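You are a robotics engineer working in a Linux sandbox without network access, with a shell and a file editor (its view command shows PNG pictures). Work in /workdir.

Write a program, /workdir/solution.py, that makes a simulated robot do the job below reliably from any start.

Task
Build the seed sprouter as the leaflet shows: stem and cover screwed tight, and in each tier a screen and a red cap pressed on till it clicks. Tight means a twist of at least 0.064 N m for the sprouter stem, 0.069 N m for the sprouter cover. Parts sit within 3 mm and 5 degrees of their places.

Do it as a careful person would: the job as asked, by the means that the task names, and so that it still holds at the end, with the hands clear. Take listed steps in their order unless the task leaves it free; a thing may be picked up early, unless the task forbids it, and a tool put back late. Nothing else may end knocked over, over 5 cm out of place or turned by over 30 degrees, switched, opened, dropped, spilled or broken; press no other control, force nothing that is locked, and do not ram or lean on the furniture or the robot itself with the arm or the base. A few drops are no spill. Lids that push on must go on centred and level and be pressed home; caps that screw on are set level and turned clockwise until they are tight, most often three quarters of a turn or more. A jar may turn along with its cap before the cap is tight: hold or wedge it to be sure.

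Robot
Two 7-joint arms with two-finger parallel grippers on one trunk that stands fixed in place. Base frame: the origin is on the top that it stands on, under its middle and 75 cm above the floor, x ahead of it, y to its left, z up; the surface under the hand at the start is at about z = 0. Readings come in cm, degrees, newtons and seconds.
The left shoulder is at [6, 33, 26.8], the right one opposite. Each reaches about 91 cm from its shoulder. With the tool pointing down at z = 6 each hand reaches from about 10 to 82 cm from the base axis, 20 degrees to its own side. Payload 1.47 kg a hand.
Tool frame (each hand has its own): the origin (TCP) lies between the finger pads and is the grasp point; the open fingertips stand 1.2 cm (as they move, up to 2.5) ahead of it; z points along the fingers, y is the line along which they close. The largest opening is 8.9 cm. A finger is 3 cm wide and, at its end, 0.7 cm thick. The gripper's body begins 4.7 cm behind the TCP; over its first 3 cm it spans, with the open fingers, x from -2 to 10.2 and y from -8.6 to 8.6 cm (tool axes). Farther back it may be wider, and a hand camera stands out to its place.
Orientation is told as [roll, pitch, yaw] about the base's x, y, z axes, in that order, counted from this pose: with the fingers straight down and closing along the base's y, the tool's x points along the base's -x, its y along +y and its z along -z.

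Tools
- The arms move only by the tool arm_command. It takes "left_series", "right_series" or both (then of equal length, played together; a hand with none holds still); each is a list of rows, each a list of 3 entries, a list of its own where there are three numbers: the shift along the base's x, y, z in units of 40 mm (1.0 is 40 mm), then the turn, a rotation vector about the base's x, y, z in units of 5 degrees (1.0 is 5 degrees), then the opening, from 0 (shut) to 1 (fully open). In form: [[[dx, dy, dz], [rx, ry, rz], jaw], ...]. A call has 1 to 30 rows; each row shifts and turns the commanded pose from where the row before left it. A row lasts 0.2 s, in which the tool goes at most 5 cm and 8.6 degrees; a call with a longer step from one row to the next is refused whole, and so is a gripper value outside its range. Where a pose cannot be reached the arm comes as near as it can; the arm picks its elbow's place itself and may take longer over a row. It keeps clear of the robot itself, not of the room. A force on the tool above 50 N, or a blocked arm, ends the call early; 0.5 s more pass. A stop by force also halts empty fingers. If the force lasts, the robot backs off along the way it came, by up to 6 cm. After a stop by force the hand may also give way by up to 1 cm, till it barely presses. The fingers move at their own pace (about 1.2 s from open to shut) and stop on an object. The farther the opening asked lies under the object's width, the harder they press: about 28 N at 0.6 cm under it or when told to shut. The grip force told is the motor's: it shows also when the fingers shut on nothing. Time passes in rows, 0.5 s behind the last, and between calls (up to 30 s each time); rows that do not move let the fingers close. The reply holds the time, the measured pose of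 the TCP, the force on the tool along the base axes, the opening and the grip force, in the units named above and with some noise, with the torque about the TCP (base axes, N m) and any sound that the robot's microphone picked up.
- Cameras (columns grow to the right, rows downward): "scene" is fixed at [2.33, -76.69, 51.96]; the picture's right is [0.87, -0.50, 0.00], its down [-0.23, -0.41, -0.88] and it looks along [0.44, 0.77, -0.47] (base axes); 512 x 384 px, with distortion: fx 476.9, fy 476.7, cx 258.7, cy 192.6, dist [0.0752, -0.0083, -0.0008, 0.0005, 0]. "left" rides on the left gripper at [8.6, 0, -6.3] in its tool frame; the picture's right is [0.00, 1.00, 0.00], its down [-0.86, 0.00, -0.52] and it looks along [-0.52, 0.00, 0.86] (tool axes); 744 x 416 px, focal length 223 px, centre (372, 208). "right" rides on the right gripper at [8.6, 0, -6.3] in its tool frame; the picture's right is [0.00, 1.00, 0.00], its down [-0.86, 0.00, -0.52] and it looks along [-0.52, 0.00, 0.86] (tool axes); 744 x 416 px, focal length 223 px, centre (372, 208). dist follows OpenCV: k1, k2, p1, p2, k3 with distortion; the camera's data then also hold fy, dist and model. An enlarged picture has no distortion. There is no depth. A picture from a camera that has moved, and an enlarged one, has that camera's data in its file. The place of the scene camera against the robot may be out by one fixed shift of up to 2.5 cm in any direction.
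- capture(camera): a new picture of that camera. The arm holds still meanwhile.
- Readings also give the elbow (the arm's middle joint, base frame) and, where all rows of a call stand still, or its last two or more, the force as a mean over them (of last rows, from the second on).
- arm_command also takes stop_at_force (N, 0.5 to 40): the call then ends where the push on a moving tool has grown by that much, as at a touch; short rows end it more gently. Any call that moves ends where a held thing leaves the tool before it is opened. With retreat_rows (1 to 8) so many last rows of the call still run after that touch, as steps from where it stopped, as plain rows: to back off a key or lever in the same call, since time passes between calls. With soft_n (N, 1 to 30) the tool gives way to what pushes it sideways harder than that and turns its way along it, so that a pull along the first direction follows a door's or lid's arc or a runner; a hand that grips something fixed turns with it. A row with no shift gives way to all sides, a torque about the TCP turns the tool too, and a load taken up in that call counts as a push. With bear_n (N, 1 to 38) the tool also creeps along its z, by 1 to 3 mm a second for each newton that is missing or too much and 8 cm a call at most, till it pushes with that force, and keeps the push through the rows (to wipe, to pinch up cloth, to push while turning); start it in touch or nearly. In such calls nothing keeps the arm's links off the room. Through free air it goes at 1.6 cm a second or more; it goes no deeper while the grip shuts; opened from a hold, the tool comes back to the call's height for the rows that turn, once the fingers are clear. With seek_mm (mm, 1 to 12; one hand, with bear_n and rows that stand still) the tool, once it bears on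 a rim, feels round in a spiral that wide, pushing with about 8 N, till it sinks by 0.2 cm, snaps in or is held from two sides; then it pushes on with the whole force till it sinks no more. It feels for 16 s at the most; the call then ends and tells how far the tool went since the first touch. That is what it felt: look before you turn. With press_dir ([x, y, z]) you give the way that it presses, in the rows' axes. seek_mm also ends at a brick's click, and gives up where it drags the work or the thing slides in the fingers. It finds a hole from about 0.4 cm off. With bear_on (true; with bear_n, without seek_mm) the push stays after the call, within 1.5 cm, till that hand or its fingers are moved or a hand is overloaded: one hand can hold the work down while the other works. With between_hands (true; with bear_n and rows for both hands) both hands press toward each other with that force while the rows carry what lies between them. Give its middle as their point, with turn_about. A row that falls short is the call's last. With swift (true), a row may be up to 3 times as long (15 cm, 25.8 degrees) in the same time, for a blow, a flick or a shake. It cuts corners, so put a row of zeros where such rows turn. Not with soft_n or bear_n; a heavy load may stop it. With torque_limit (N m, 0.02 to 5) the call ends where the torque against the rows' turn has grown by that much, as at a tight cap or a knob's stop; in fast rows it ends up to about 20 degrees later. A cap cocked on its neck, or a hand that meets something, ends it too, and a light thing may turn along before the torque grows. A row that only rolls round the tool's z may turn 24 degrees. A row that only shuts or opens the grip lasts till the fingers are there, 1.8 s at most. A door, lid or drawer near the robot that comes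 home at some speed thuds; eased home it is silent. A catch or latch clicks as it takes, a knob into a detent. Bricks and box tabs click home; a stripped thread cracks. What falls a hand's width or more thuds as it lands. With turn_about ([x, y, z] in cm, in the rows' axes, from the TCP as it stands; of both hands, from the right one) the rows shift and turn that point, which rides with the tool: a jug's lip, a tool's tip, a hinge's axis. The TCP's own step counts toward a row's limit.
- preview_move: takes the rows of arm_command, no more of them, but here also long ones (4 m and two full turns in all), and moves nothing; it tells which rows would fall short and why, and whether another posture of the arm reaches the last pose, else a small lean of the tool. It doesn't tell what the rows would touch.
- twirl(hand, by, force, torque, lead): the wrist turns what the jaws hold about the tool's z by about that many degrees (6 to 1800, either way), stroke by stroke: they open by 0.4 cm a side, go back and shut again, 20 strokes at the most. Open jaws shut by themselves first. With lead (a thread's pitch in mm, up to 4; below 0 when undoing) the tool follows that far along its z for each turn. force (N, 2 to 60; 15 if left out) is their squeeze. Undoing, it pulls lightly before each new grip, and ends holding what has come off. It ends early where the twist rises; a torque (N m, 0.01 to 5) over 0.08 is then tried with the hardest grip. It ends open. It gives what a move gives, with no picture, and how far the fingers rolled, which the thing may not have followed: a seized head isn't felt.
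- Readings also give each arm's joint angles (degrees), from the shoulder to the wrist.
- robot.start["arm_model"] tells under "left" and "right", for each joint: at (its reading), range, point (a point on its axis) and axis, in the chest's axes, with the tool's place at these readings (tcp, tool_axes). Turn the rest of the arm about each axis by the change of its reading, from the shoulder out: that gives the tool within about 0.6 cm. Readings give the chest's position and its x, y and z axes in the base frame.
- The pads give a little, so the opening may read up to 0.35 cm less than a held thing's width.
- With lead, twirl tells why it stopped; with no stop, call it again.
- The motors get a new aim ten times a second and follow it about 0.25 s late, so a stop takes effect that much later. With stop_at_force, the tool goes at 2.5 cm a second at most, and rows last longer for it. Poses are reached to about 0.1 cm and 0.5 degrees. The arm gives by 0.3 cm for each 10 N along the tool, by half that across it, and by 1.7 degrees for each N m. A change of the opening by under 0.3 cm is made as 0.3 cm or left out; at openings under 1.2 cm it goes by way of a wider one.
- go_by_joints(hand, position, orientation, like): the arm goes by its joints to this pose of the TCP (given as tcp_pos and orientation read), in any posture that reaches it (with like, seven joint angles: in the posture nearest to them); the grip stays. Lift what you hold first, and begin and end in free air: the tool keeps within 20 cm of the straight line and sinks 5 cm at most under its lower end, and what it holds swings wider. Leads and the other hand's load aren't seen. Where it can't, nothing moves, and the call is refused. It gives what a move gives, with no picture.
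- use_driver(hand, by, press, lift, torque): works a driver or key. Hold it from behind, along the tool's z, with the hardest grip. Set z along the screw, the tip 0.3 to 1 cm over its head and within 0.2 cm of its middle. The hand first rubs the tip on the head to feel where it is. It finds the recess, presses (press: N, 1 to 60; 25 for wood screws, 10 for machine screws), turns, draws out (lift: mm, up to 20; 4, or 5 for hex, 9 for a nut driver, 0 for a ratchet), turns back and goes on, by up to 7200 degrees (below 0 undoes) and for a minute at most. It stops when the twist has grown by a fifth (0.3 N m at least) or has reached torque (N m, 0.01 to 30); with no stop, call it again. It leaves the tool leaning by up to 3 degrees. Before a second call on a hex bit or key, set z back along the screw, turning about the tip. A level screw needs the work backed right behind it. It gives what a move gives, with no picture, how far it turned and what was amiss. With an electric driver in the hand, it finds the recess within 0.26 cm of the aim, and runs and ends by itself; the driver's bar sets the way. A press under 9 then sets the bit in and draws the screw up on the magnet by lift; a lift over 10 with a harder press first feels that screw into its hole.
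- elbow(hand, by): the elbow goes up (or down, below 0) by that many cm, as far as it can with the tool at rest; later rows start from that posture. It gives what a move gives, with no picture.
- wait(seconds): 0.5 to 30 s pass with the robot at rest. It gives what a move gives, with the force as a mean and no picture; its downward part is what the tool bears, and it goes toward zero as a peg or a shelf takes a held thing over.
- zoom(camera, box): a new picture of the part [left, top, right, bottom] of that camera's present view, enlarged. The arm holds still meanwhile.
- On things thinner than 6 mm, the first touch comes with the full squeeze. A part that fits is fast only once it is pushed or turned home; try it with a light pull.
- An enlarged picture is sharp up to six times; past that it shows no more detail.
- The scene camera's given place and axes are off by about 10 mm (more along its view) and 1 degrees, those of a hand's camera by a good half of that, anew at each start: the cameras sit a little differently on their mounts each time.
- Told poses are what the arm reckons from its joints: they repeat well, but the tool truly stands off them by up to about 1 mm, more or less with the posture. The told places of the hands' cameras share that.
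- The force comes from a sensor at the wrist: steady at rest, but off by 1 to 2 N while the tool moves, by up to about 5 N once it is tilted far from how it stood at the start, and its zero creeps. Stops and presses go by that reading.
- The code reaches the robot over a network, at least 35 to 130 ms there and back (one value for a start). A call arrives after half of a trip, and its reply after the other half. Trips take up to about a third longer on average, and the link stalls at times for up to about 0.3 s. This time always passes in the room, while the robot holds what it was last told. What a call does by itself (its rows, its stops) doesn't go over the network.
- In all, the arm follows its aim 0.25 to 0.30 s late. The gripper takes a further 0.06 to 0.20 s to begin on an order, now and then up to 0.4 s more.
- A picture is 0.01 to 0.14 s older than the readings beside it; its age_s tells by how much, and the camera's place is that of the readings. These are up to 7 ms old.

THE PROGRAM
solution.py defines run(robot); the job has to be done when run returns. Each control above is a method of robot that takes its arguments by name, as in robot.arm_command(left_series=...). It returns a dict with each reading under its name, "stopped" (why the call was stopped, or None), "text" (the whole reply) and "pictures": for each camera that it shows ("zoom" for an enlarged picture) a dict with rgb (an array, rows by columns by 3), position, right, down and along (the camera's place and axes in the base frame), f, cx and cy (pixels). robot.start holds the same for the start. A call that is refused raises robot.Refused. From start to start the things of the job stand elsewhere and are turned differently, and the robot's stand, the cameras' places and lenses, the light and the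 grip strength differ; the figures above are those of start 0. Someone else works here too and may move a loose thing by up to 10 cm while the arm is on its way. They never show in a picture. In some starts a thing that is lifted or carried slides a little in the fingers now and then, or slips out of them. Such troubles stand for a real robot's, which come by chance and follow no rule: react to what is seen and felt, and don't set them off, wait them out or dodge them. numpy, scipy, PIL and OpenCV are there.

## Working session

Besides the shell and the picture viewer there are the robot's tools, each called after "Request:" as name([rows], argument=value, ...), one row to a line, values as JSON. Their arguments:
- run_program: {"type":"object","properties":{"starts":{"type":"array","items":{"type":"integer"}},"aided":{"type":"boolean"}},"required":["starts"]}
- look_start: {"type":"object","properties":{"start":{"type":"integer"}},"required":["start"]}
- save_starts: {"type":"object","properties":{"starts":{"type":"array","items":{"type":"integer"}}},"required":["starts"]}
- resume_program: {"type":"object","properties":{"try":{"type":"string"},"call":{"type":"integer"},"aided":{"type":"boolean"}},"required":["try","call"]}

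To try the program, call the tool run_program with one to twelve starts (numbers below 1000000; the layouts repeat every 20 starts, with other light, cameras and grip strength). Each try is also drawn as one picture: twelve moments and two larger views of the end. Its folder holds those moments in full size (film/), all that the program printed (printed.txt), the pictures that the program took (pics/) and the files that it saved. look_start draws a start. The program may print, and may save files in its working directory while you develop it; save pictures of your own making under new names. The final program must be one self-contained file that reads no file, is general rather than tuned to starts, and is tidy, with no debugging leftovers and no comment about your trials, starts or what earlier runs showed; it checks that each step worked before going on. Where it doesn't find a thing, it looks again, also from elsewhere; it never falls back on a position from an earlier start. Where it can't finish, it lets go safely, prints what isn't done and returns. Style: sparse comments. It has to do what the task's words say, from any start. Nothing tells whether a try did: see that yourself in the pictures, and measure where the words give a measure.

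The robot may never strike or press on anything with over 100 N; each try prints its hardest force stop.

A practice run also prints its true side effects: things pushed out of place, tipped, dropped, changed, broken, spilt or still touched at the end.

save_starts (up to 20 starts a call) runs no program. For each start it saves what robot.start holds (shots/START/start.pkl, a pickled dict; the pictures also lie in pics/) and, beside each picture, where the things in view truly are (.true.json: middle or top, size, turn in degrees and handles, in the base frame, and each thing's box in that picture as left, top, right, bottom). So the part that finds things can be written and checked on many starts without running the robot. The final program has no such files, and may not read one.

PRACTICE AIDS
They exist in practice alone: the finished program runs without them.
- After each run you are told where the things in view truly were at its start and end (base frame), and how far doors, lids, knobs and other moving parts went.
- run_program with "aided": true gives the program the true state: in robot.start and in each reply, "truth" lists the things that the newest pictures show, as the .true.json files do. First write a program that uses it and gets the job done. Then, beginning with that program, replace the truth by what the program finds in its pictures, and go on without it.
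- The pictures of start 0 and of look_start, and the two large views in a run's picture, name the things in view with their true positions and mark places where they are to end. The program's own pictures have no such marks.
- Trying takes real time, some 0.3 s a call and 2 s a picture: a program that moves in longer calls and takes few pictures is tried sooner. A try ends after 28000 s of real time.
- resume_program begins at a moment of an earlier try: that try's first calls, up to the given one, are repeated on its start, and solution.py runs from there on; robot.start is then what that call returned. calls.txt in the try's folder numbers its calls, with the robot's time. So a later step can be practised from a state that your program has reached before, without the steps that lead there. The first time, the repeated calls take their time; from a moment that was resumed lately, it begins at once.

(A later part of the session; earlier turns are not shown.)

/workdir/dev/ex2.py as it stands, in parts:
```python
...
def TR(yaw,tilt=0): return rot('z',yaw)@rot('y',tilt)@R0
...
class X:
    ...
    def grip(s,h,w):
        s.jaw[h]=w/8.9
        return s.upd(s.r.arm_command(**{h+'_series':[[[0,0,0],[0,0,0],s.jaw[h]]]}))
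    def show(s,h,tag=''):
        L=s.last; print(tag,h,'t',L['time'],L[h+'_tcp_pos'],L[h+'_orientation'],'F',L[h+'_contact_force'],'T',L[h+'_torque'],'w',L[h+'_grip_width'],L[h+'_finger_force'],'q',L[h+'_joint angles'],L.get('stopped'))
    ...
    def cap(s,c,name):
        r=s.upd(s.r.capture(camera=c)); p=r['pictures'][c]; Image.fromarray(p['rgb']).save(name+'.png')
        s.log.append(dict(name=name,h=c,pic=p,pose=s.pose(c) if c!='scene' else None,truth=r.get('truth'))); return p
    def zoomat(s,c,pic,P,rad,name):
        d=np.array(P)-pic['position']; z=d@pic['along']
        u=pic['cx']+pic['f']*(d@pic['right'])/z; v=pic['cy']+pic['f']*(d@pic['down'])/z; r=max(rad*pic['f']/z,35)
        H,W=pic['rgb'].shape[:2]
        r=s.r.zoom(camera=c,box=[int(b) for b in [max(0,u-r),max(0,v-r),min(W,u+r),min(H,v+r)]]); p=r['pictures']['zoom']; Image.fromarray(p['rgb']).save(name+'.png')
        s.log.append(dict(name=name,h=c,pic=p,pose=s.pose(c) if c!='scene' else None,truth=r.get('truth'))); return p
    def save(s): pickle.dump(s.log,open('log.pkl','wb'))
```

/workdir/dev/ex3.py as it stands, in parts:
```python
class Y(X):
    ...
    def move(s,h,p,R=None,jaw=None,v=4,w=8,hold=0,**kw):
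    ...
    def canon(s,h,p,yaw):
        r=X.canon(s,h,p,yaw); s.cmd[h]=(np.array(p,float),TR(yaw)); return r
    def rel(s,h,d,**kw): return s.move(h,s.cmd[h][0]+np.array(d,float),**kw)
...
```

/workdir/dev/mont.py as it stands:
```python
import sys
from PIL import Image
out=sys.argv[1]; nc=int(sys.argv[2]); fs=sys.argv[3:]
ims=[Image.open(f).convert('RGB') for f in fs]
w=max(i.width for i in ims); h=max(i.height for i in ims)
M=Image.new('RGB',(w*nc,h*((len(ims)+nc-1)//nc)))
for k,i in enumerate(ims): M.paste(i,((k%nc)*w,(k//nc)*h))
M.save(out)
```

View /tmp/v/a.png

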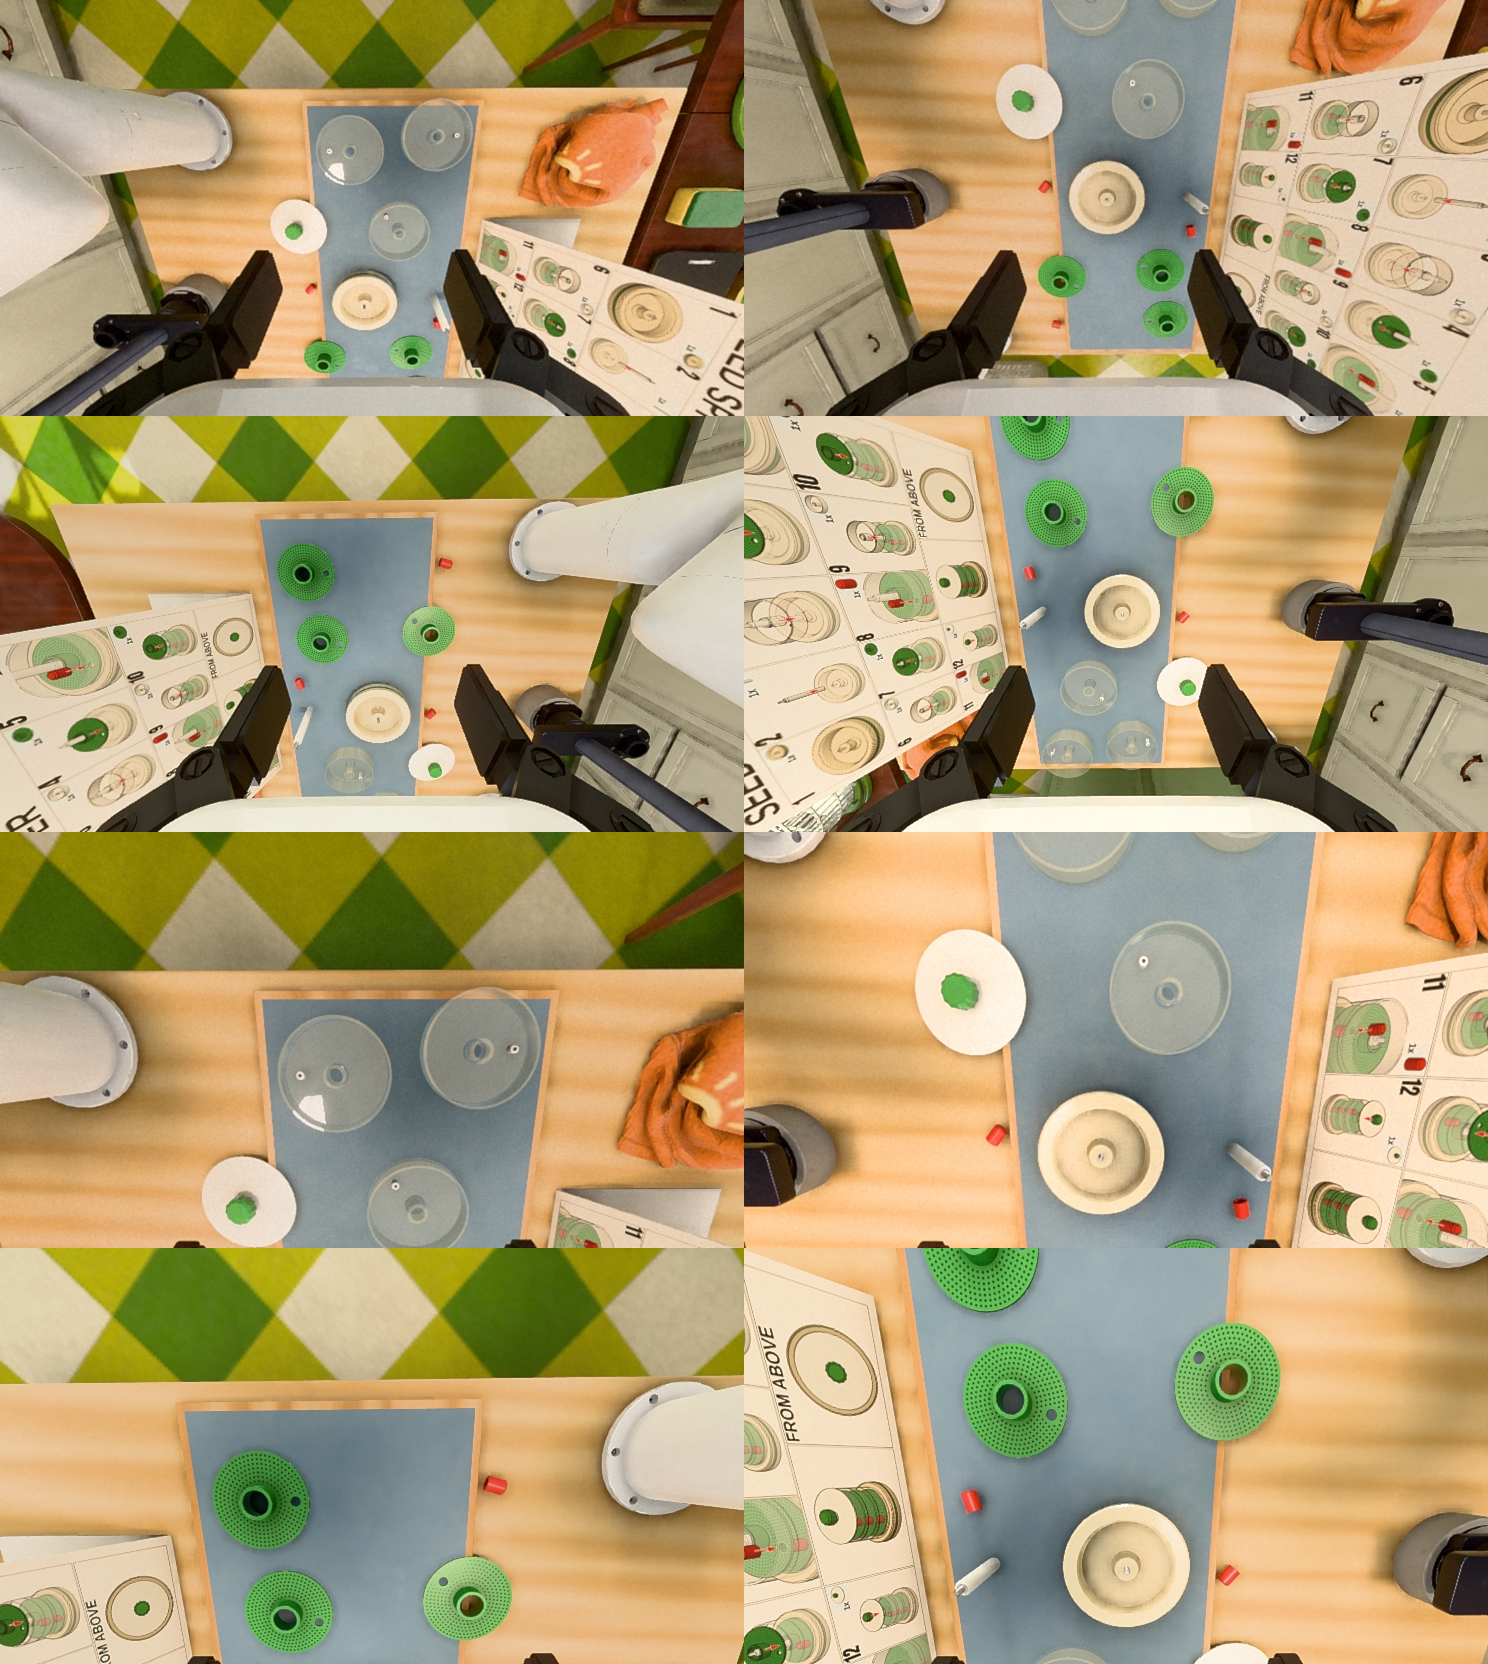

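View /tmp/v/b.png

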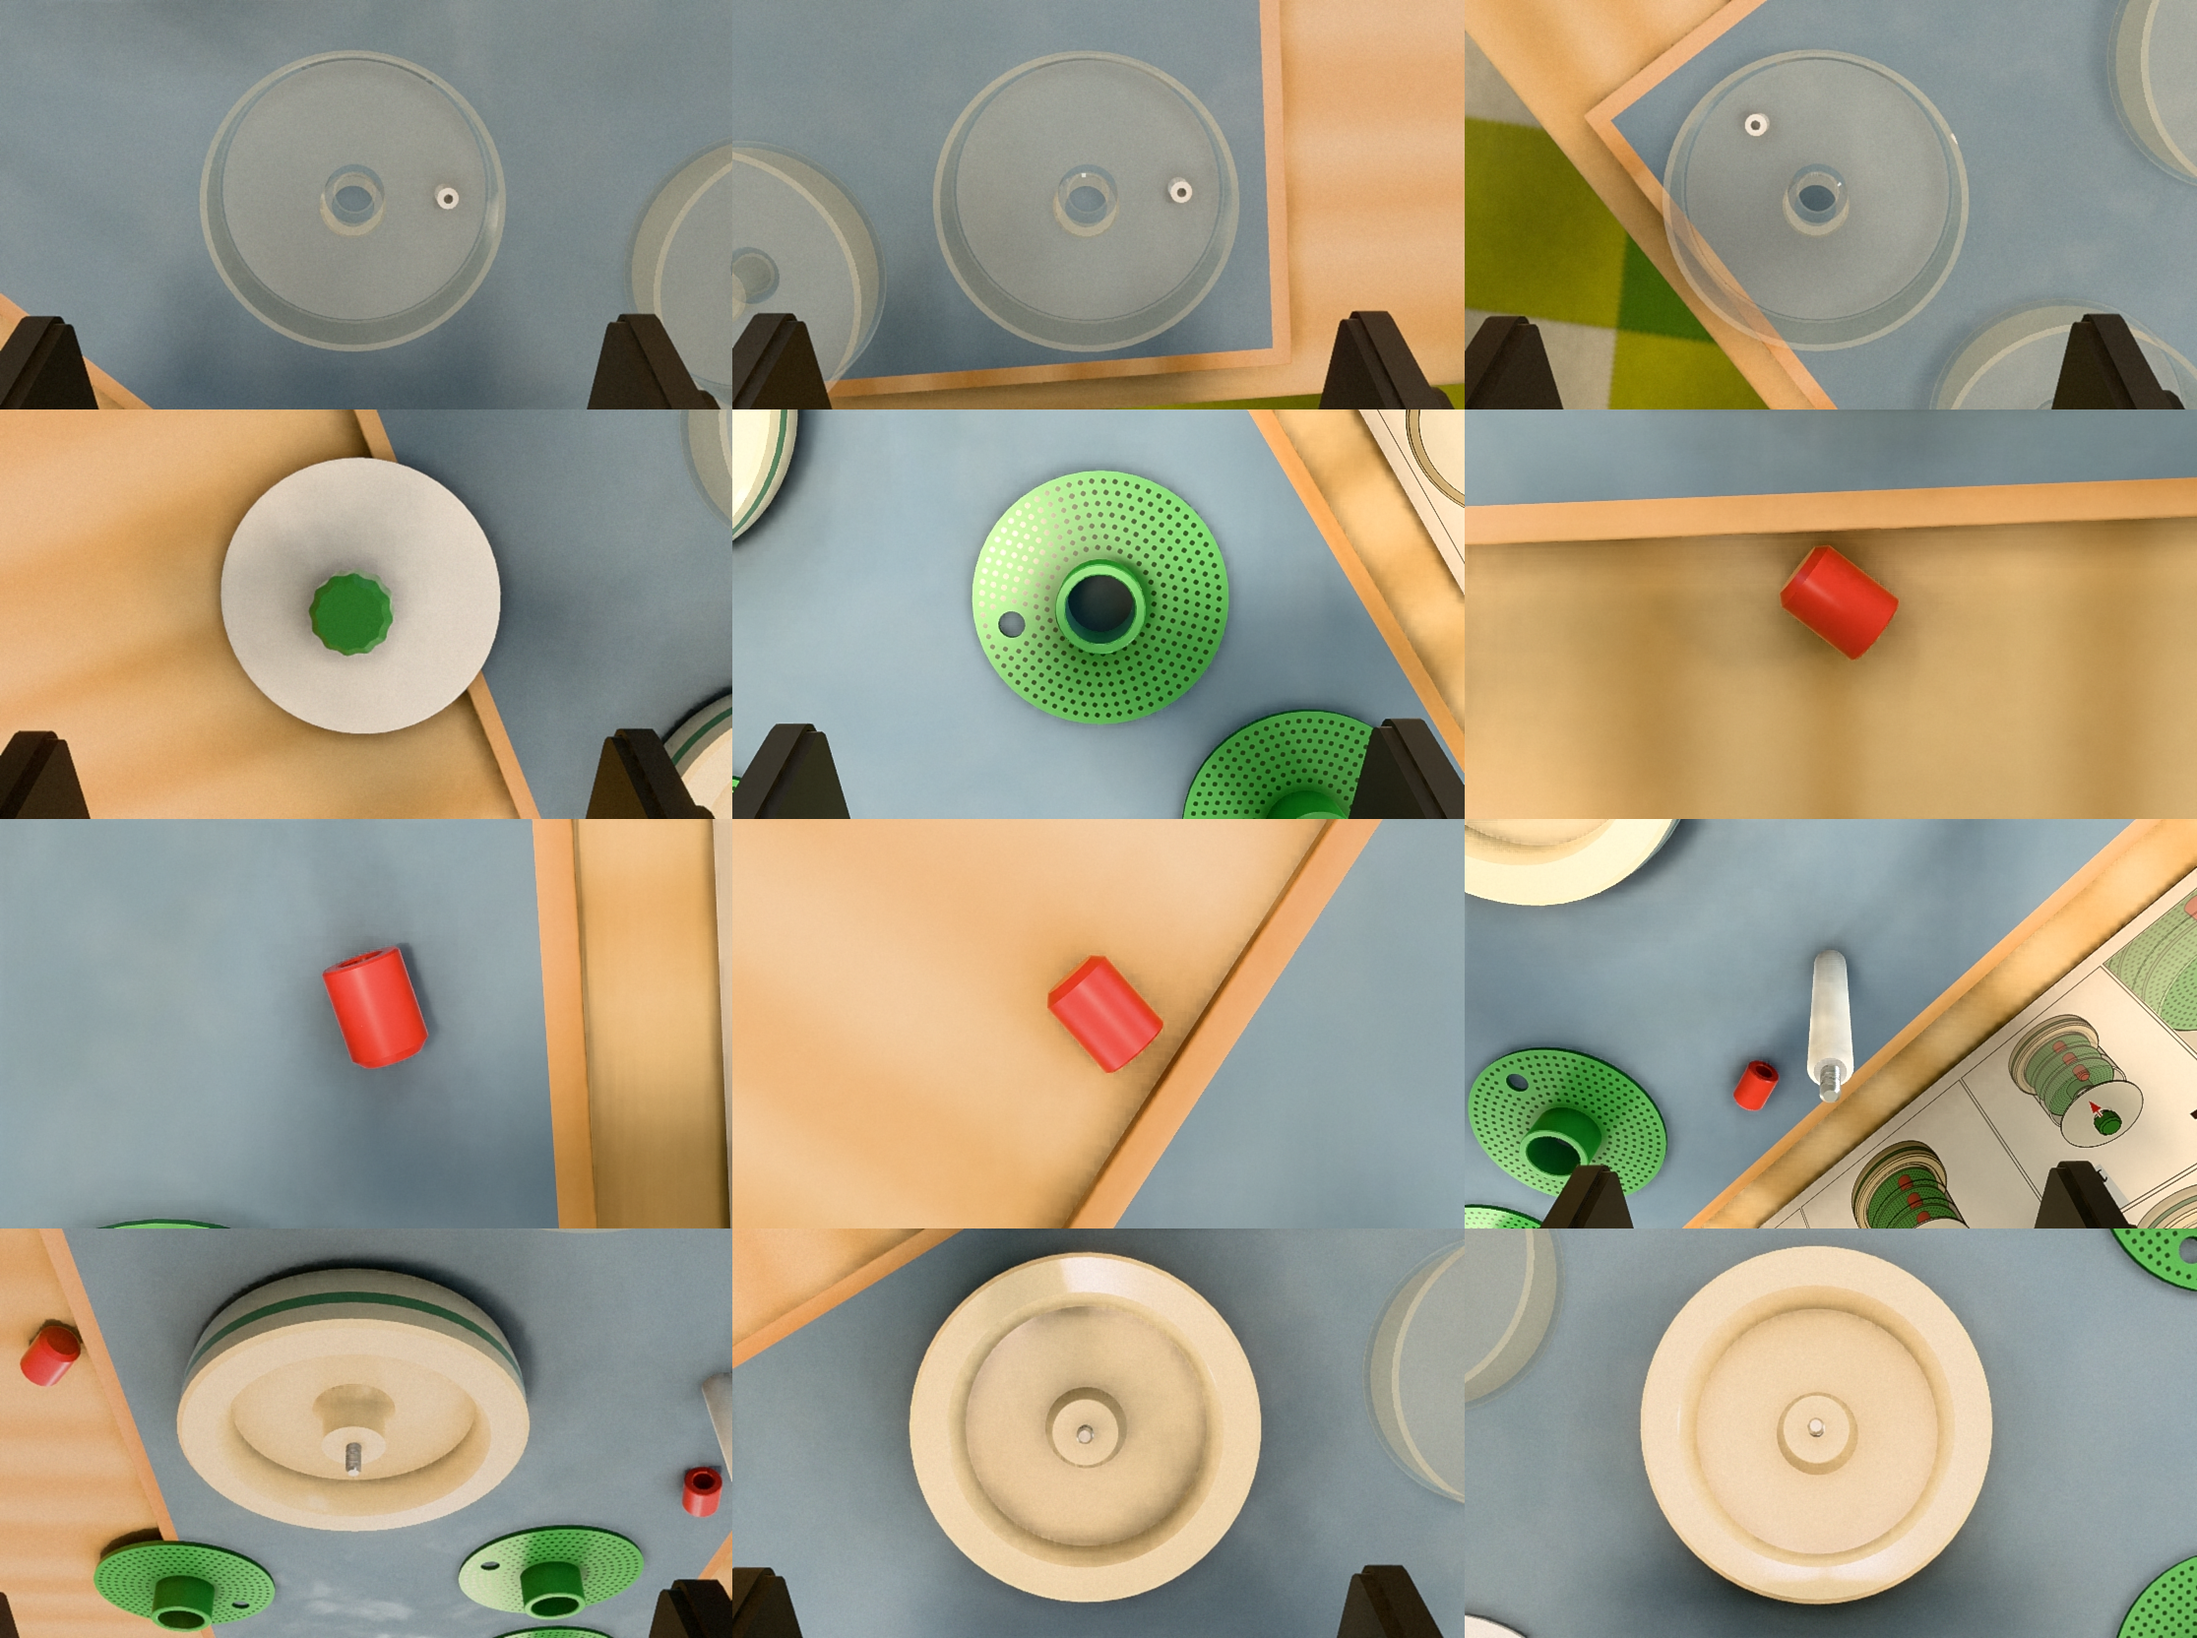

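```bash
cd /workdir && sed -n '/^def run/,$p' runs/009_start0/solution.py; cat runs/009_start0/printed.txt | cut -c1-260 | head -60; python3 -c "
import pickle
L=pickle.load(open('runs/010_start0/log.pkl','rb'))
for t in L[-1]['T']: print(t['name'],t['centre'],t['yaw'],t['tilt'])
"
```

```text
def run(robot):
    x=Y(robot); h='right'; o=np.array([.1,0,.06])
    def tcp(P,R,dx=.3): return np.array(P)-R@[dx,0,2.5]
    def snap(n,P,r=6,h='right'):
        p=x.cap(h,n); x.zoomat(h,p,P,r,n+'z')
    def sh(t):
        L=x.last; print(t,L['time'],L[h+'_tcp_pos'],L[h+'_contact_force'],L[h+'_grip_width'],L[h+'_finger_force'])
    x.move(h,[35.1,0,11.9],jaw=.4); x.rel(h,[0,0,8])
    R=TR(-90,22)
    x.move(h,tcp(o+[47.5,15.5,18],R),R,jaw=3.6/8.9)
    for k in range(3):
        x.move(h,tcp(o+[47.5,15.5,5],R),jaw=3.6/8.9)
        x.move(h,tcp(o+[47.5,15.5,2.4],R),v=.5,stop_at_force=5)
        x.grip(h,0); sh('grip')
        if k==0:
            snap('a',[47.5,15.5,3],3)
            for i in range(6):
                r=x.rel(h,[0,0,.3]); sh(i)
                if r['stopped']: break
        else:
            r=x.rel(h,[0,0,3],v=1.5); sh('up')
        snap(f'b{k}',[47.5,15.5,4],6)
        if not r['stopped']:
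            x.move(h,tcp(o+[47.5,15.5,2.4],R),v=.5,stop_at_force=5)
        x.grip(h,3.6)
    x.save()
grip 100.5 [47.53, 14.2, 4.69] [-0.4, 0.3, 0.6] 2.39 28.1
0 101.7 [47.53, 14.17, 4.96] [-0.4, 0.6, -0.5] 2.39 28.4
1 102.5 [47.52, 14.2, 5.28] [-0.5, 0.2, -0.2] 2.39 27.8
2 103.3 [47.56, 14.22, 5.56] [-0.4, 0.4, -0.4] 2.39 28.0
3 104.1 [47.52, 14.21, 5.88] [-0.2, 0.5, -0.5] 2.39 28.3
4 104.9 [47.54, 14.21, 6.21] [-0.3, 0.4, -0.3] 2.39 27.8
5 105.7 [47.52, 14.2, 6.5] [-0.2, 0.4, -0.5] 2.39 28.0
grip 112.7 [47.53, 14.19, 4.7] [-0.8, 0.5, 0.1] 2.39 28.0
up 113.8 [47.48, 14.2, 7.73] [-0.1, 0.4, -0.4] 2.39 28.1
grip 121.2 [47.53, 14.2, 4.69] [-0.3, 0.7, 0.2] 2.39 27.8
up 122.4 [47.55, 14.22, 7.71] [0.0, 0.5, -0.5] 2.39 28.2
sprouter tier [47.5, 15.5, 2.4] -90.0 0
seed screen [42.0, -14.3, 2.0] -178.0 0
sprouter tier [51.2, 33.5, 2.4] 82.0 0
seed screen [48.5, -29.8, 2.0] -18.0 0
sprouter tier [27.8, 29.9, 2.4] -98.0 0
seed screen [21.5, -18.8, 1.6] 94.0 6
sprouter stem [49.5, 0.0, 6.0] -90.0 0
siphon cap [22.4, -30.2, 0.8] -172.0 89
siphon cap [23.9, -10.0, 0.8] 88.0 89
siphon cap [50.3, -7.7, 1.7] -175.0 90
sprouter cover [32.5, 15.5, 2.5] -90.0 0
sprouter base [35.0, 0.0, 3.0] -90.0 0
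sprouter work board [40.0, 0.0, 1.1] -90.0 0
sprouter leaflet [68.9, -4.2, 13.3] -93.0 0
```

```bash
cd /workdir && cat dev/ex2.py dev/ex3.py > solution.py && cat >> solution.py <<'EOF'
def run(robot):
    x=Y(robot); h='right'; o=np.array([.1,0,.06]); B=np.array([35,0,0.])
    def tcp(P,R,dx=.3): return np.array(P)-R@[dx,0,2.5]
    def snap(n,P,r=6,h='right'):
        p=x.cap(h,n); x.zoomat(h,p,P,r,n+'z')
        for t in x.log[-2]['truth'] or []:
            if np.linalg.norm(np.array(t['centre'])[:2]-np.array(P)[:2])<5: print('   T',t['name'],t['centre'],t['yaw'],t['tilt'])
    def sh(t,h='right'):
        L=x.last; print(t,L['time'],L[h+'_tcp_pos'],L[h+'_contact_force'],L[h+'_torque'],L[h+'_grip_width'],L[h+'_finger_force'])
    x.move(h,[35.1,0,11.9],jaw=.4); x.rel(h,[0,0,12])
    x.canon(h,[42,10,25],180)
    R=TR(180,22)
    def put(P,yawp,z0,zt,tip,wopen,Ryaw,name):
        Rp=TR(yawp,22)
        x.move(h,tcp(o+[P[0],P[1],19],Rp),Rp,jaw=wopen/8.9)
        x.move(h,tcp(o+[P[0],P[1],6],Rp),hold=1)
        x.move(h,tcp(o+[P[0],P[1],z0+tip],Rp),v=.5,stop_at_force=5)
        x.grip(h,0); sh('grip')
        x.rel(h,[0,0,16-z0],v=2); sh('up')
        Rq=TR(Ryaw,22)
        x.move(h,tcp(o+B+[0,0,15+tip],Rq),Rq,hold=2,v=3); sh('over'); snap(name+'0',B+[0,0,15])
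        r=x.move(h,tcp(o+B+[0,0,zt+tip-.3],Rq),v=.5,stop_at_force=4); sh('down'); snap(name+'1',B+[0,0,zt+1.5])
        x.grip(h,wopen); sh('open')
        x.move(h,tcp(o+B+[0,0,16],Rq),v=2,hold=1); sh('out'); snap(name+'2',B+[0,0,zt+1.5])
    put([47.5,15.5],180,.9,3.9,1.4,3.6,180,'t')
    put([42,-14.3],135,.9,4.2,1.2,4.4,135+88,'s')
    x.save()
EOF
```

```text
(no output)
```

Request:
resume_program(try="006_start0", call=20, aided=true)

```text
start 0: the program ran to its end; ended at 138 s after 33 calls; force stops 0; side effects: none; picture: runs/011_start0/film.png
truly, at the start (base frame, cm): sprouter tier middle [47.5, 15.5, 2.4], turned -90.0 degrees; seed screen middle [42.0, -14.3, 2.0], turned -178.0 degrees; sprouter tier middle [51.2, 33.5, 2.4], turned 82.0 degrees; seed screen middle [48.5, -29.8, 2.0], turned -18.0 degrees; sprouter tier middle [27.8, 29.9, 2.4], turned -98.0 degrees; seed screen middle [21.5, -18.8, 1.6], turned 94.0 degrees; sprouter stem middle [49.5, 0.0, 6.0], turned -90.0 degrees; siphon cap middle [22.4, -30.2, 0.8], turned -172.0 degrees; siphon cap middle [23.9, -10.0, 0.8], turned 88.0 degrees; siphon cap middle [50.3, -7.7, 1.7], turned -175.0 degrees; sprouter cover middle [32.5, 15.5, 2.5], turned -90.0 degrees; sprouter base middle [35.0, 0.0, 3.0], turned -90.0 degrees; sprouter work board middle [40.0, 0.0, 1.1], turned -90.0 degrees; orange t-shirt middle [73.6, 29.3, 3.2], its own corners (two of the hem, then the upper outer ends) [[75.0, 21.1, 0.2], [73.2, 27.9, 0.2], [83.9, 33.9, 0.1], [66.1, 23.6, 0.1]], the middle of its top edge [76.1, 37.0, 0.6], 19% lying open; sprouter leaflet middle [68.9, -4.2, 13.3], turned -93.0 degrees
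truly, at the end (base frame, cm): sprouter tier middle [35.0, 0.0, 5.4], turned -90.0 degrees; seed screen middle [35.0, 0.0, 5.3], turned -90.0 degrees; sprouter tier middle [51.2, 33.5, 2.4], turned 82.0 degrees; seed screen middle [48.5, -29.8, 2.0], turned -18.0 degrees; sprouter tier middle [27.8, 29.9, 2.4], turned -98.0 degrees; seed screen middle [21.5, -18.8, 1.6], turned 94.0 degrees; sprouter stem middle [35.0, 0.0, 9.0], turned -77.0 degrees; siphon cap middle [22.4, -30.2, 0.8], turned -172.0 degrees; siphon cap middle [23.9, -10.0, 0.8], turned 88.0 degrees; siphon cap middle [50.2, -7.7, 1.7], turned -176.0 degrees; sprouter cover middle [32.5, 15.5, 2.5], turned -90.0 degrees; sprouter base middle [35.0, 0.0, 3.0], turned -90.0 degrees; sprouter work board middle [40.0, 0.0, 1.1], turned -90.0 degrees; sprouter leaflet middle [68.9, -4.2, 13.3], turned -93.0 degrees; herb stand work board middle [40.0, -12.5, -23.7], turned 0.0 degrees
, 1.0] [-0.04, -0.02, -0.05] 2.39 27.9
up 102.0 [46.36, 15.48, 19.74] [0.0, -0.1, -0.2] [0.0, -0.02, 0.0] 2.39 27.9
over 104.4 [33.84, 0.01, 18.75] [0.3, 0.3, -0.2] [-0.04, 0.03, -0.02] 2.39 28.0
   T sprouter tier [35.0, 0.0, 16.5] -90.0 0
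   T sprouter stem [35.0, 0.0, 9.0] -77.0 0
   T sprouter base [35.0, 0.0, 3.0] -90.0 0
STOP stopped in row 23 (right hand): the force on the tool changed by as much as was asked; the commanded pose now lies on the row's line, as far along as the tool got
   >> stopped in row 23 (right hand): the force on the tool changed by as much as was asked; the commanded pose now lies on the row's line, as far along as the tool got
down 110.4 [33.92, 0.06, 7.61] [-0.3, -0.5, 1.0] [0.04, -0.06, 0.0] 2.39 27.7
   T sprouter tier [35.0, 0.1, 5.4] -90.0 0
   T sprouter stem [35.0, 0.0, 9.0] -77.0 0
   T sprouter base [35.0, 0.0, 3.0] -90.0 0
open 112.1 [33.92, 0.06, 7.61] [-0.1, -0.2, 0.6] [0.02, -0.02, 0.01] 3.6 0.1
out 114.2 [33.76, 0.02, 18.25] [0.1, 0.0, -0.1] [-0.01, -0.04, -0.01] 3.6 0.1
   T sprouter tier [35.0, 0.1, 5.4] -90.0 0
   T sprouter stem [35.0, 0.0, 9.0] -77.0 0
   T sprouter base [35.0, 0.0, 3.0] -90.0 0
grip 122.1 [41.14, -13.49, 4.41] [0.1, 0.1, 0.7] [0.03, 0.01, -0.01] 3.28 27.8
up 124.3 [41.15, -13.45, 19.46] [0.1, 0.1, 0.2] [0.01, 0.01, -0.02] 3.28 27.4
over 128.3 [34.06, -0.9, 18.44] [-0.1, 0.2, -0.1] [-0.03, -0.05, -0.02] 3.28 28.0
   T sprouter tier [35.0, 0.1, 5.4] -90.0 0
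   T seed screen [34.9, 0.0, 16.0] -90.0 0
   T sprouter stem [35.0, 0.0, 9.0] -77.0 0
   T sprouter base [35.0, 0.0, 3.0] -90.0 0
STOP stopped in row 23 (right hand): the force on the tool changed by as much as was asked; the commanded pose now lies on the row's line, as far along as the tool got
   >> stopped in row 23 (right hand): the force on the tool changed by as much as was asked; the commanded pose now lies on the row's line, as far along as the tool got
down 134.4 [34.2, -0.88, 7.71] [-0.3, 0.3, 1.1] [-0.04, -0.14, -0.05] 3.28 27.8
   T sprouter tier [35.0, 0.0, 5.4] -90.0 0
   T seed screen [35.0, 0.0, 5.3] -90.0 0
   T sprouter stem [35.0, 0.0, 9.0] -77.0 0
   T sprouter base [35.0, 0.0, 3.0] -90.0 0
open 135.9 [34.05, -0.91, 7.7] [-0.3, 0.1, 0.2] [-0.02, -0.07, -0.02] 4.39 0.0
out 137.9 [34.1, -0.84, 18.31] [-0.2, 0.2, 0.1] [-0.03, -0.07, -0.02] 4.39 0.0
   T sprouter tier [35.0, 0.0, 5.4] -90.0 0
   T seed screen [35.0, 0.0, 5.3] -90.0 0
   T sprouter stem [35.0, 0.0, 9.0] -77.0 0
   T sprouter base [35.0, 0.0, 3.0] -90.0 0
```

```bash
cd /workdir && R=runs/011_start0 && python3 dev/mont.py /tmp/v/a.png 2 $R/t0.png $R/t0z.png $R/t1z.png $R/t2z.png $R/s0.png $R/s0z.png $R/s1z.png $R/s2z.png; tail -5 $R/calls.txt | cut -c1-200; sed -n '/^def run/,$p' runs/008_start0/solution.py
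```

```text
49 134.7 s zoom
50 135.9 s arm_command
51 137.9 s arm_command
52 137.9 s capture
53 138.2 s zoom
def run(robot):
    x=Y(robot); h='right'; o=np.array([.1,0,.06])
    def tcp(P,R,dx=.3): return np.array(P)-R@[dx,0,2.5]
    def snap(n,P,r=6,h='right'):
        p=x.cap(h,n); x.zoomat(h,p,P,r,n+'z')
    x.move(h,[35.1,0,11.9],jaw=.4); x.rel(h,[0,0,8])
    R=TR(-90,22)
    x.move(h,tcp(o+[47.5,15.5,18],R),R,jaw=3.6/8.9)
    x.move(h,tcp(o+[47.5,15.5,5],R)); x.show(h)
    x.move(h,tcp(o+[47.5,15.5,2.4],R),v=.5,stop_at_force=5); x.show(h)
    x.grip(h,0); x.show(h,'grip')
    x.rel(h,[0,0,3],v=1.5); snap('t1',[47.5,15.5,5.4])
    x.rel(h,[0,0,11.5])
    x.move(h,tcp(o+[35,0,14.5+1.5],R)); x.show(h); snap('t2',[35,0,16])
    x.move(h,tcp(o+[35,0,3.7+1.5],R),v=.5,stop_at_force=5); x.show(h,'down'); snap('t3',[35,0,6])
    x.grip(h,3.6); x.move(h,tcp(o+[35,0,16],R),v=2); snap('t4',[35,0,6])
    R=TR(-150,22)
    x.move(h,tcp([42.1,-14.3,16],R),R,jaw=4.4/8.9)
    x.move(h,tcp([42.1,-14.3,4],R)); x.show(h)
    x.move(h,tcp([42.1,-14.3,.96+1.2],R),v=.5,stop_at_force=5); x.show(h)
    x.grip(h,0); x.show(h,'grip')
    x.rel(h,[0,0,3],v=1.5); snap('s1',[42.1,-14.3,5])
    x.rel(h,[0,0,11.5])
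    R=TR(-62.4,22)
    x.move(h,tcp(o+[35,0,14.5+1.2],R),R); x.show(h); snap('s2',[35,0,15])
    x.move(h,tcp(o+[35,0,4.0+1.2],R),v=.5,stop_at_force=5); x.show(h,'down'); snap('s3',[35,0,5])
    x.grip(h,4.2); x.move(h,tcp(o+[35,0,16],R),v=2); snap('s4',[35,0,6])
    # cap
    R=TR(-86,0); a=R[:,0]
    c=o+[50.2,-7.7,1.7]
    x.move(h,tcp(c+[0,0,14],R,-1.6),R,jaw=2.8/8.9)
    x.move(h,tcp(c+[0,0,3],R,-1.6)); snap('c0',c,3)
    x.move(h,tcp(c+[0,0,-.6],R,-1.6),v=.5,stop_at_force=5); x.show(h)
    x.grip(h,0); x.show(h,'grip'); x.rel(h,[0,0,3],v=1.5); snap('c1',c+[0,0,3],3)
    x.move(h,[42,-20,18]);
    Rg=TR(90,-45); Rt=TR(-90,-45); H=np.array([38,-20,14.])
    x.move(h,[40,-22,18],TR(90,0))
    x.move(h,H-Rg@[-1.6,0,1.9],Rg); x.show(h,'giver')
    x.move('left',[38,10,35],TR(-90,0),jaw=3/8.9)
    x.move('left',H-Rt@[0,0,2.5+5],Rt); x.show('left','taker'); snap('h1',H,3,'left'); snap('h2',H,3)
    print(robot.preview_move(left_series=x.rows('left',H-Rt@[0,0,2.5+.1],Rt,3/8.9,v=.5))['text'])
    x.move('left',H-Rt@[0,0,2.5+.15],Rt,v=.5,stop_at_force=4); x.show('left','taker'); snap('h3',H,3,'left')
    x.save()
```

View /tmp/v/a.png

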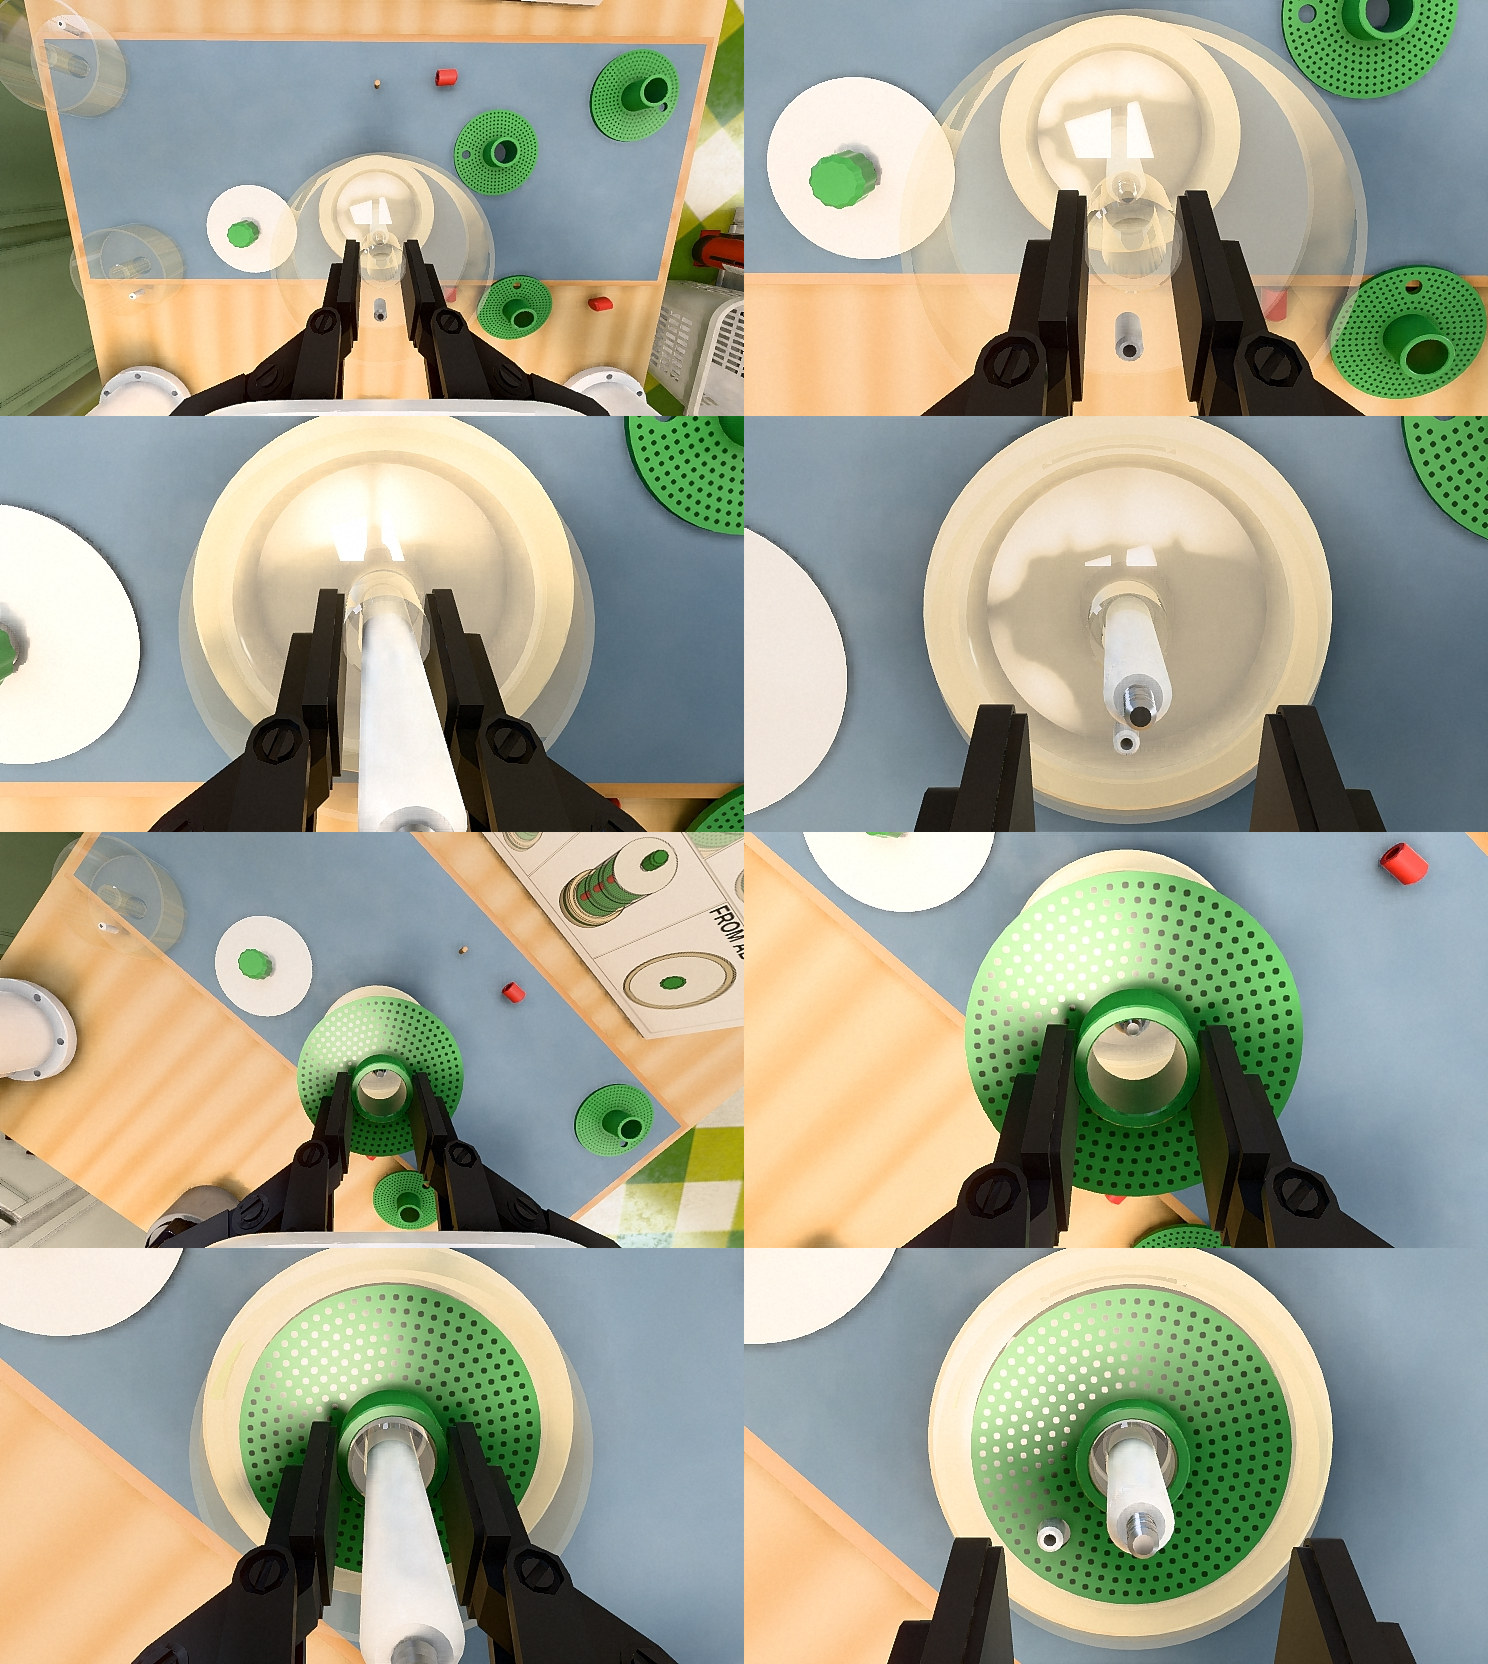

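```bash
cd /workdir && cat dev/ex2.py dev/ex3.py > solution.py && cat >> solution.py <<'EOF'
def run(robot):
    x=Y(robot); h='right'; o=np.array([.1,0,.06]); B=np.array([35,0,0.])
    def tcp(P,R,dx=.3): return np.array(P)-R@[dx,0,2.5]
    def snap(n,P,r=6,h='right'):
        p=x.cap(h,n); x.zoomat(h,p,P,r,n+'z')
        for t in x.log[-2]['truth'] or []:
            if np.linalg.norm(np.array(t['centre'])[:2]-np.array(P)[:2])<3: print('   T',t['name'],t['centre'],t['yaw'],t['tilt'])
    def sh(t,h='right'):
        L=x.last; print(t,L['time'],L[h+'_tcp_pos'],L[h+'_contact_force'],L[h+'_torque'],L[h+'_grip_width'],L[h+'_finger_force'])
    x.rel(h,[0,0,6])
    R=TR(-86,0)
    c=o+[50.2,-7.7,1.7]
    x.canon(h,[46,-8,24],-86)
    x.move(h,tcp(c+[0,0,3],R,-1.6),jaw=2.8/8.9,hold=1); snap('c0',c,3)
    x.move(h,tcp(c+[0,0,-.6],R,-1.6),v=.5,stop_at_force=5); sh('down')
    x.grip(h,0); sh('grip'); x.rel(h,[0,0,3],v=1.5); snap('c1',c+[0,0,3],3)
    x.rel(h,[0,0,17])
    Rg=TR(90,-45); Rt=TR(-90,-45); H=np.array([38,-5,24.])
    x.canon(h,[38,-10,26],90)
    x.move(h,H-Rg@[-1.6,0,1.9],Rg,hold=2); x.show(h,'giver')
    x.canon('left',[38,15,35],-90)
    x.move('left',H-Rt@[.3,0,2.5+3],Rt,jaw=3/8.9,hold=2); x.show('left','taker'); snap('h1',H,3,'left'); snap('h2',H,3)
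    x.move('left',H-Rt@[.3,0,2.5+.1],Rt,v=.5,stop_at_force=4,hold=1); sh('taker','left'); snap('h3',H,3,'left')
    x.grip('left',0); sh('closed','left'); sh('closed'); snap('h4',H,3,'left')
    x.grip(h,3); sh('opened','left'); sh('opened'); snap('h5',H,3,'left')
    x.rel(h,-Rg[:,2]*5); x.rel(h,[0,-15,0]); snap('h6',H,3,'left')
    h='left'
    x.move(h,[30,0,25],TR(-90,0)); x.canon(h,[30,0,22],0); x.show(h)
    snap('p0',[30.3,0,19.4],3,h)
    x.save()
EOF
```

```text
(no output)
```

Request:
resume_program(try="011_start0", call=53, aided=true)

```text
start 0: the program ran to its end; ended at 177 s after 36 calls; force stops 0; side effects: sp siphon3 is still touched; picture: runs/012_start0/film.png
truly, at the start (base frame, cm): sprouter tier middle [47.5, 15.5, 2.4], turned -90.0 degrees; seed screen middle [42.0, -14.3, 2.0], turned -178.0 degrees; sprouter tier middle [51.2, 33.5, 2.4], turned 82.0 degrees; seed screen middle [48.5, -29.8, 2.0], turned -18.0 degrees; sprouter tier middle [27.8, 29.9, 2.4], turned -98.0 degrees; seed screen middle [21.5, -18.8, 1.6], turned 94.0 degrees; sprouter stem middle [49.5, 0.0, 6.0], turned -90.0 degrees; siphon cap middle [22.4, -30.2, 0.8], turned -172.0 degrees; siphon cap middle [23.9, -10.0, 0.8], turned 88.0 degrees; siphon cap middle [50.3, -7.7, 1.7], turned -175.0 degrees; sprouter cover middle [32.5, 15.5, 2.5], turned -90.0 degrees; sprouter base middle [35.0, 0.0, 3.0], turned -90.0 degrees; sprouter work board middle [40.0, 0.0, 1.1], turned -90.0 degrees; orange t-shirt middle [73.6, 29.3, 3.2], its own corners (two of the hem, then the upper outer ends) [[75.0, 21.1, 0.2], [73.2, 27.9, 0.2], [83.9, 33.9, 0.1], [66.1, 23.6, 0.1]], the middle of its top edge [76.1, 37.0, 0.6], 19% lying open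; sprouter leaflet middle [68.9, -4.2, 13.3], turned -93.0 degrees
truly, at the end (base frame, cm): sprouter tier middle [35.0, 0.1, 5.4], turned -95.0 degrees; seed screen middle [42.0, -14.3, 2.0], turned -178.0 degrees; sprouter tier middle [51.2, 33.5, 2.4], turned 82.0 degrees; seed screen middle [48.5, -29.8, 2.0], turned -18.0 degrees; sprouter tier middle [27.8, 29.9, 2.4], turned -98.0 degrees; seed screen middle [21.5, -18.8, 1.6], turned 94.0 degrees; sprouter stem middle [35.0, 0.0, 9.0], turned -77.0 degrees; siphon cap middle [22.4, -30.2, 0.8], turned -172.0 degrees; siphon cap middle [23.9, -10.0, 0.8], turned 88.0 degrees; siphon cap middle [29.9, 0.0, 19.4], turned 24.0 degrees; sprouter cover middle [32.5, 15.5, 2.5], turned -90.0 degrees; sprouter base middle [35.0, 0.0, 3.0], turned -90.0 degrees; sprouter work board middle [40.0, 0.0, 1.1], turned -90.0 degrees; sprouter leaflet middle [68.9, -4.2, 13.3], turned -93.0 degrees
   T siphon cap [50.2, -7.7, 1.7] -176.0 90
down 143.0 [50.23, -6.07, 3.66] [0.2, 0.4, 0.3] [-0.06, 0.02, -0.01] 2.81 0.0
grip 144.4 [50.19, -6.09, 3.61] [-0.1, 0.1, 0.1] [-0.01, -0.01, -0.01] 1.57 27.8
   T siphon cap [50.2, -7.8, 4.8] -176.0 90
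giver right t 154.3 [37.99, -7.47, 24.15] [-0.2, -44.9, 90.3] F [-0.7, 0.4, 0.1] T [-0.06, -0.12, -0.06] w 1.48 27.8 q [31.8, -22.9, -9.8, 147.3, 52.7, 49.3, 78.3] None
taker left t 158.9 [37.99, -1.34, 28.1] [-0.3, -45.0, -89.6] F [-0.3, 0.1, 0.2] T [-0.01, -0.03, 0.03] w 2.95 0.0 q [40.6, -17.5, -5.2, 138.0, 53.4, 43.8, 90.5] None
   T siphon cap [38.0, -5.2, 24.2] -56.0 49
   T siphon cap [38.0, -5.2, 24.2] -56.0 49
taker 161.9 [38.01, -3.35, 26.1] [-0.4, -0.3, 0.4] [0.05, -0.04, 0.04] 2.95 0.2
   T siphon cap [38.0, -5.2, 24.2] -56.0 49
closed 163.8 [38.01, -3.34, 26.1] [-0.5, -0.2, 0.2] [0.02, -0.02, 0.09] 1.6 27.9
closed 163.8 [38.0, -7.47, 24.17] [-0.7, 0.5, -0.1] [-0.07, -0.16, -0.1] 1.48 27.7
   T siphon cap [38.0, -5.2, 24.2] -56.0 49
opened 165.5 [38.01, -3.33, 26.09] [-0.5, -0.1, 0.4] [0.03, -0.06, 0.05] 1.6 28.4
opened 165.5 [38.01, -7.47, 24.17] [-0.7, 0.4, 0.1] [-0.06, -0.12, -0.07] 2.95 0.1
   T siphon cap [38.0, -5.2, 24.2] -56.0 49
   T siphon cap [38.0, -5.2, 24.2] -56.0 49
 left t 176.7 [29.98, 0.02, 22.07] [-0.1, 0.0, 0.0] F [-0.2, -0.1, 0.1] T [0.0, -0.02, 0.0] w 1.6 27.9 q [55.9, -11.3, -1.8, 130.3, -0.4, 60.9, -125.7] None
   T siphon cap [29.9, 0.0, 19.4] 24.0 4
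```

```bash
cd /workdir && R=runs/012_start0 && python3 dev/mont.py /tmp/v/a.png 2 $R/c0z.png $R/c1z.png $R/h1z.png $R/h2z.png $R/h3z.png $R/h5z.png $R/p0.png $R/p0z.png; tail -5 $R/calls.txt | cut -c1-200; sed -n 15,60p $R/calls.txt | tr '\n' ';'
```

```text
85 168.7 s zoom
86 170.7 s arm_command
87 176.7 s go_by_joints
88 176.7 s capture
89 177.0 s zoom
15 19.2 s arm_command;16 20.2 s wait;17 20.3 s capture;18 20.5 s zoom;19 89.5 s twirl;20 89.5 s capture;21 90.7 s arm_command;22 91.9 s arm_command;23 93.4 s go_by_joints;24 94.6 s arm_command;25 96.2 s arm_command;26 98.4 s arm_command;27 99.8 s arm_command;28 102.0 s arm_command;29 104.4 s arm_command;30 104.4 s capture;31 104.7 s zoom;32 108.6 s arm_command;33 108.7 s capture;34 108.9 s zoom;35 110.3 s arm_command;36 112.4 s arm_command;37 112.4 s capture;38 112.7 s zoom;39 115.1 s arm_command;40 116.7 s arm_command;41 118.9 s arm_command;42 120.5 s arm_command;43 122.7 s arm_command;44 126.7 s arm_command;45 126.7 s capture;46 127.0 s zoom;47 130.9 s arm_command;48 131.0 s capture;49 131.3 s zoom;50 132.9 s arm_command;51 134.8 s arm_command;52 134.9 s capture;53 135.2 s zoom;54 136.2 s arm_command;55 138.5 s go_by_joints;56 140.3 s arm_command;57 140.3 s capture;58 140.6 s zoom;59 143.0 s arm_command;60 144.4 s arm_command;
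```

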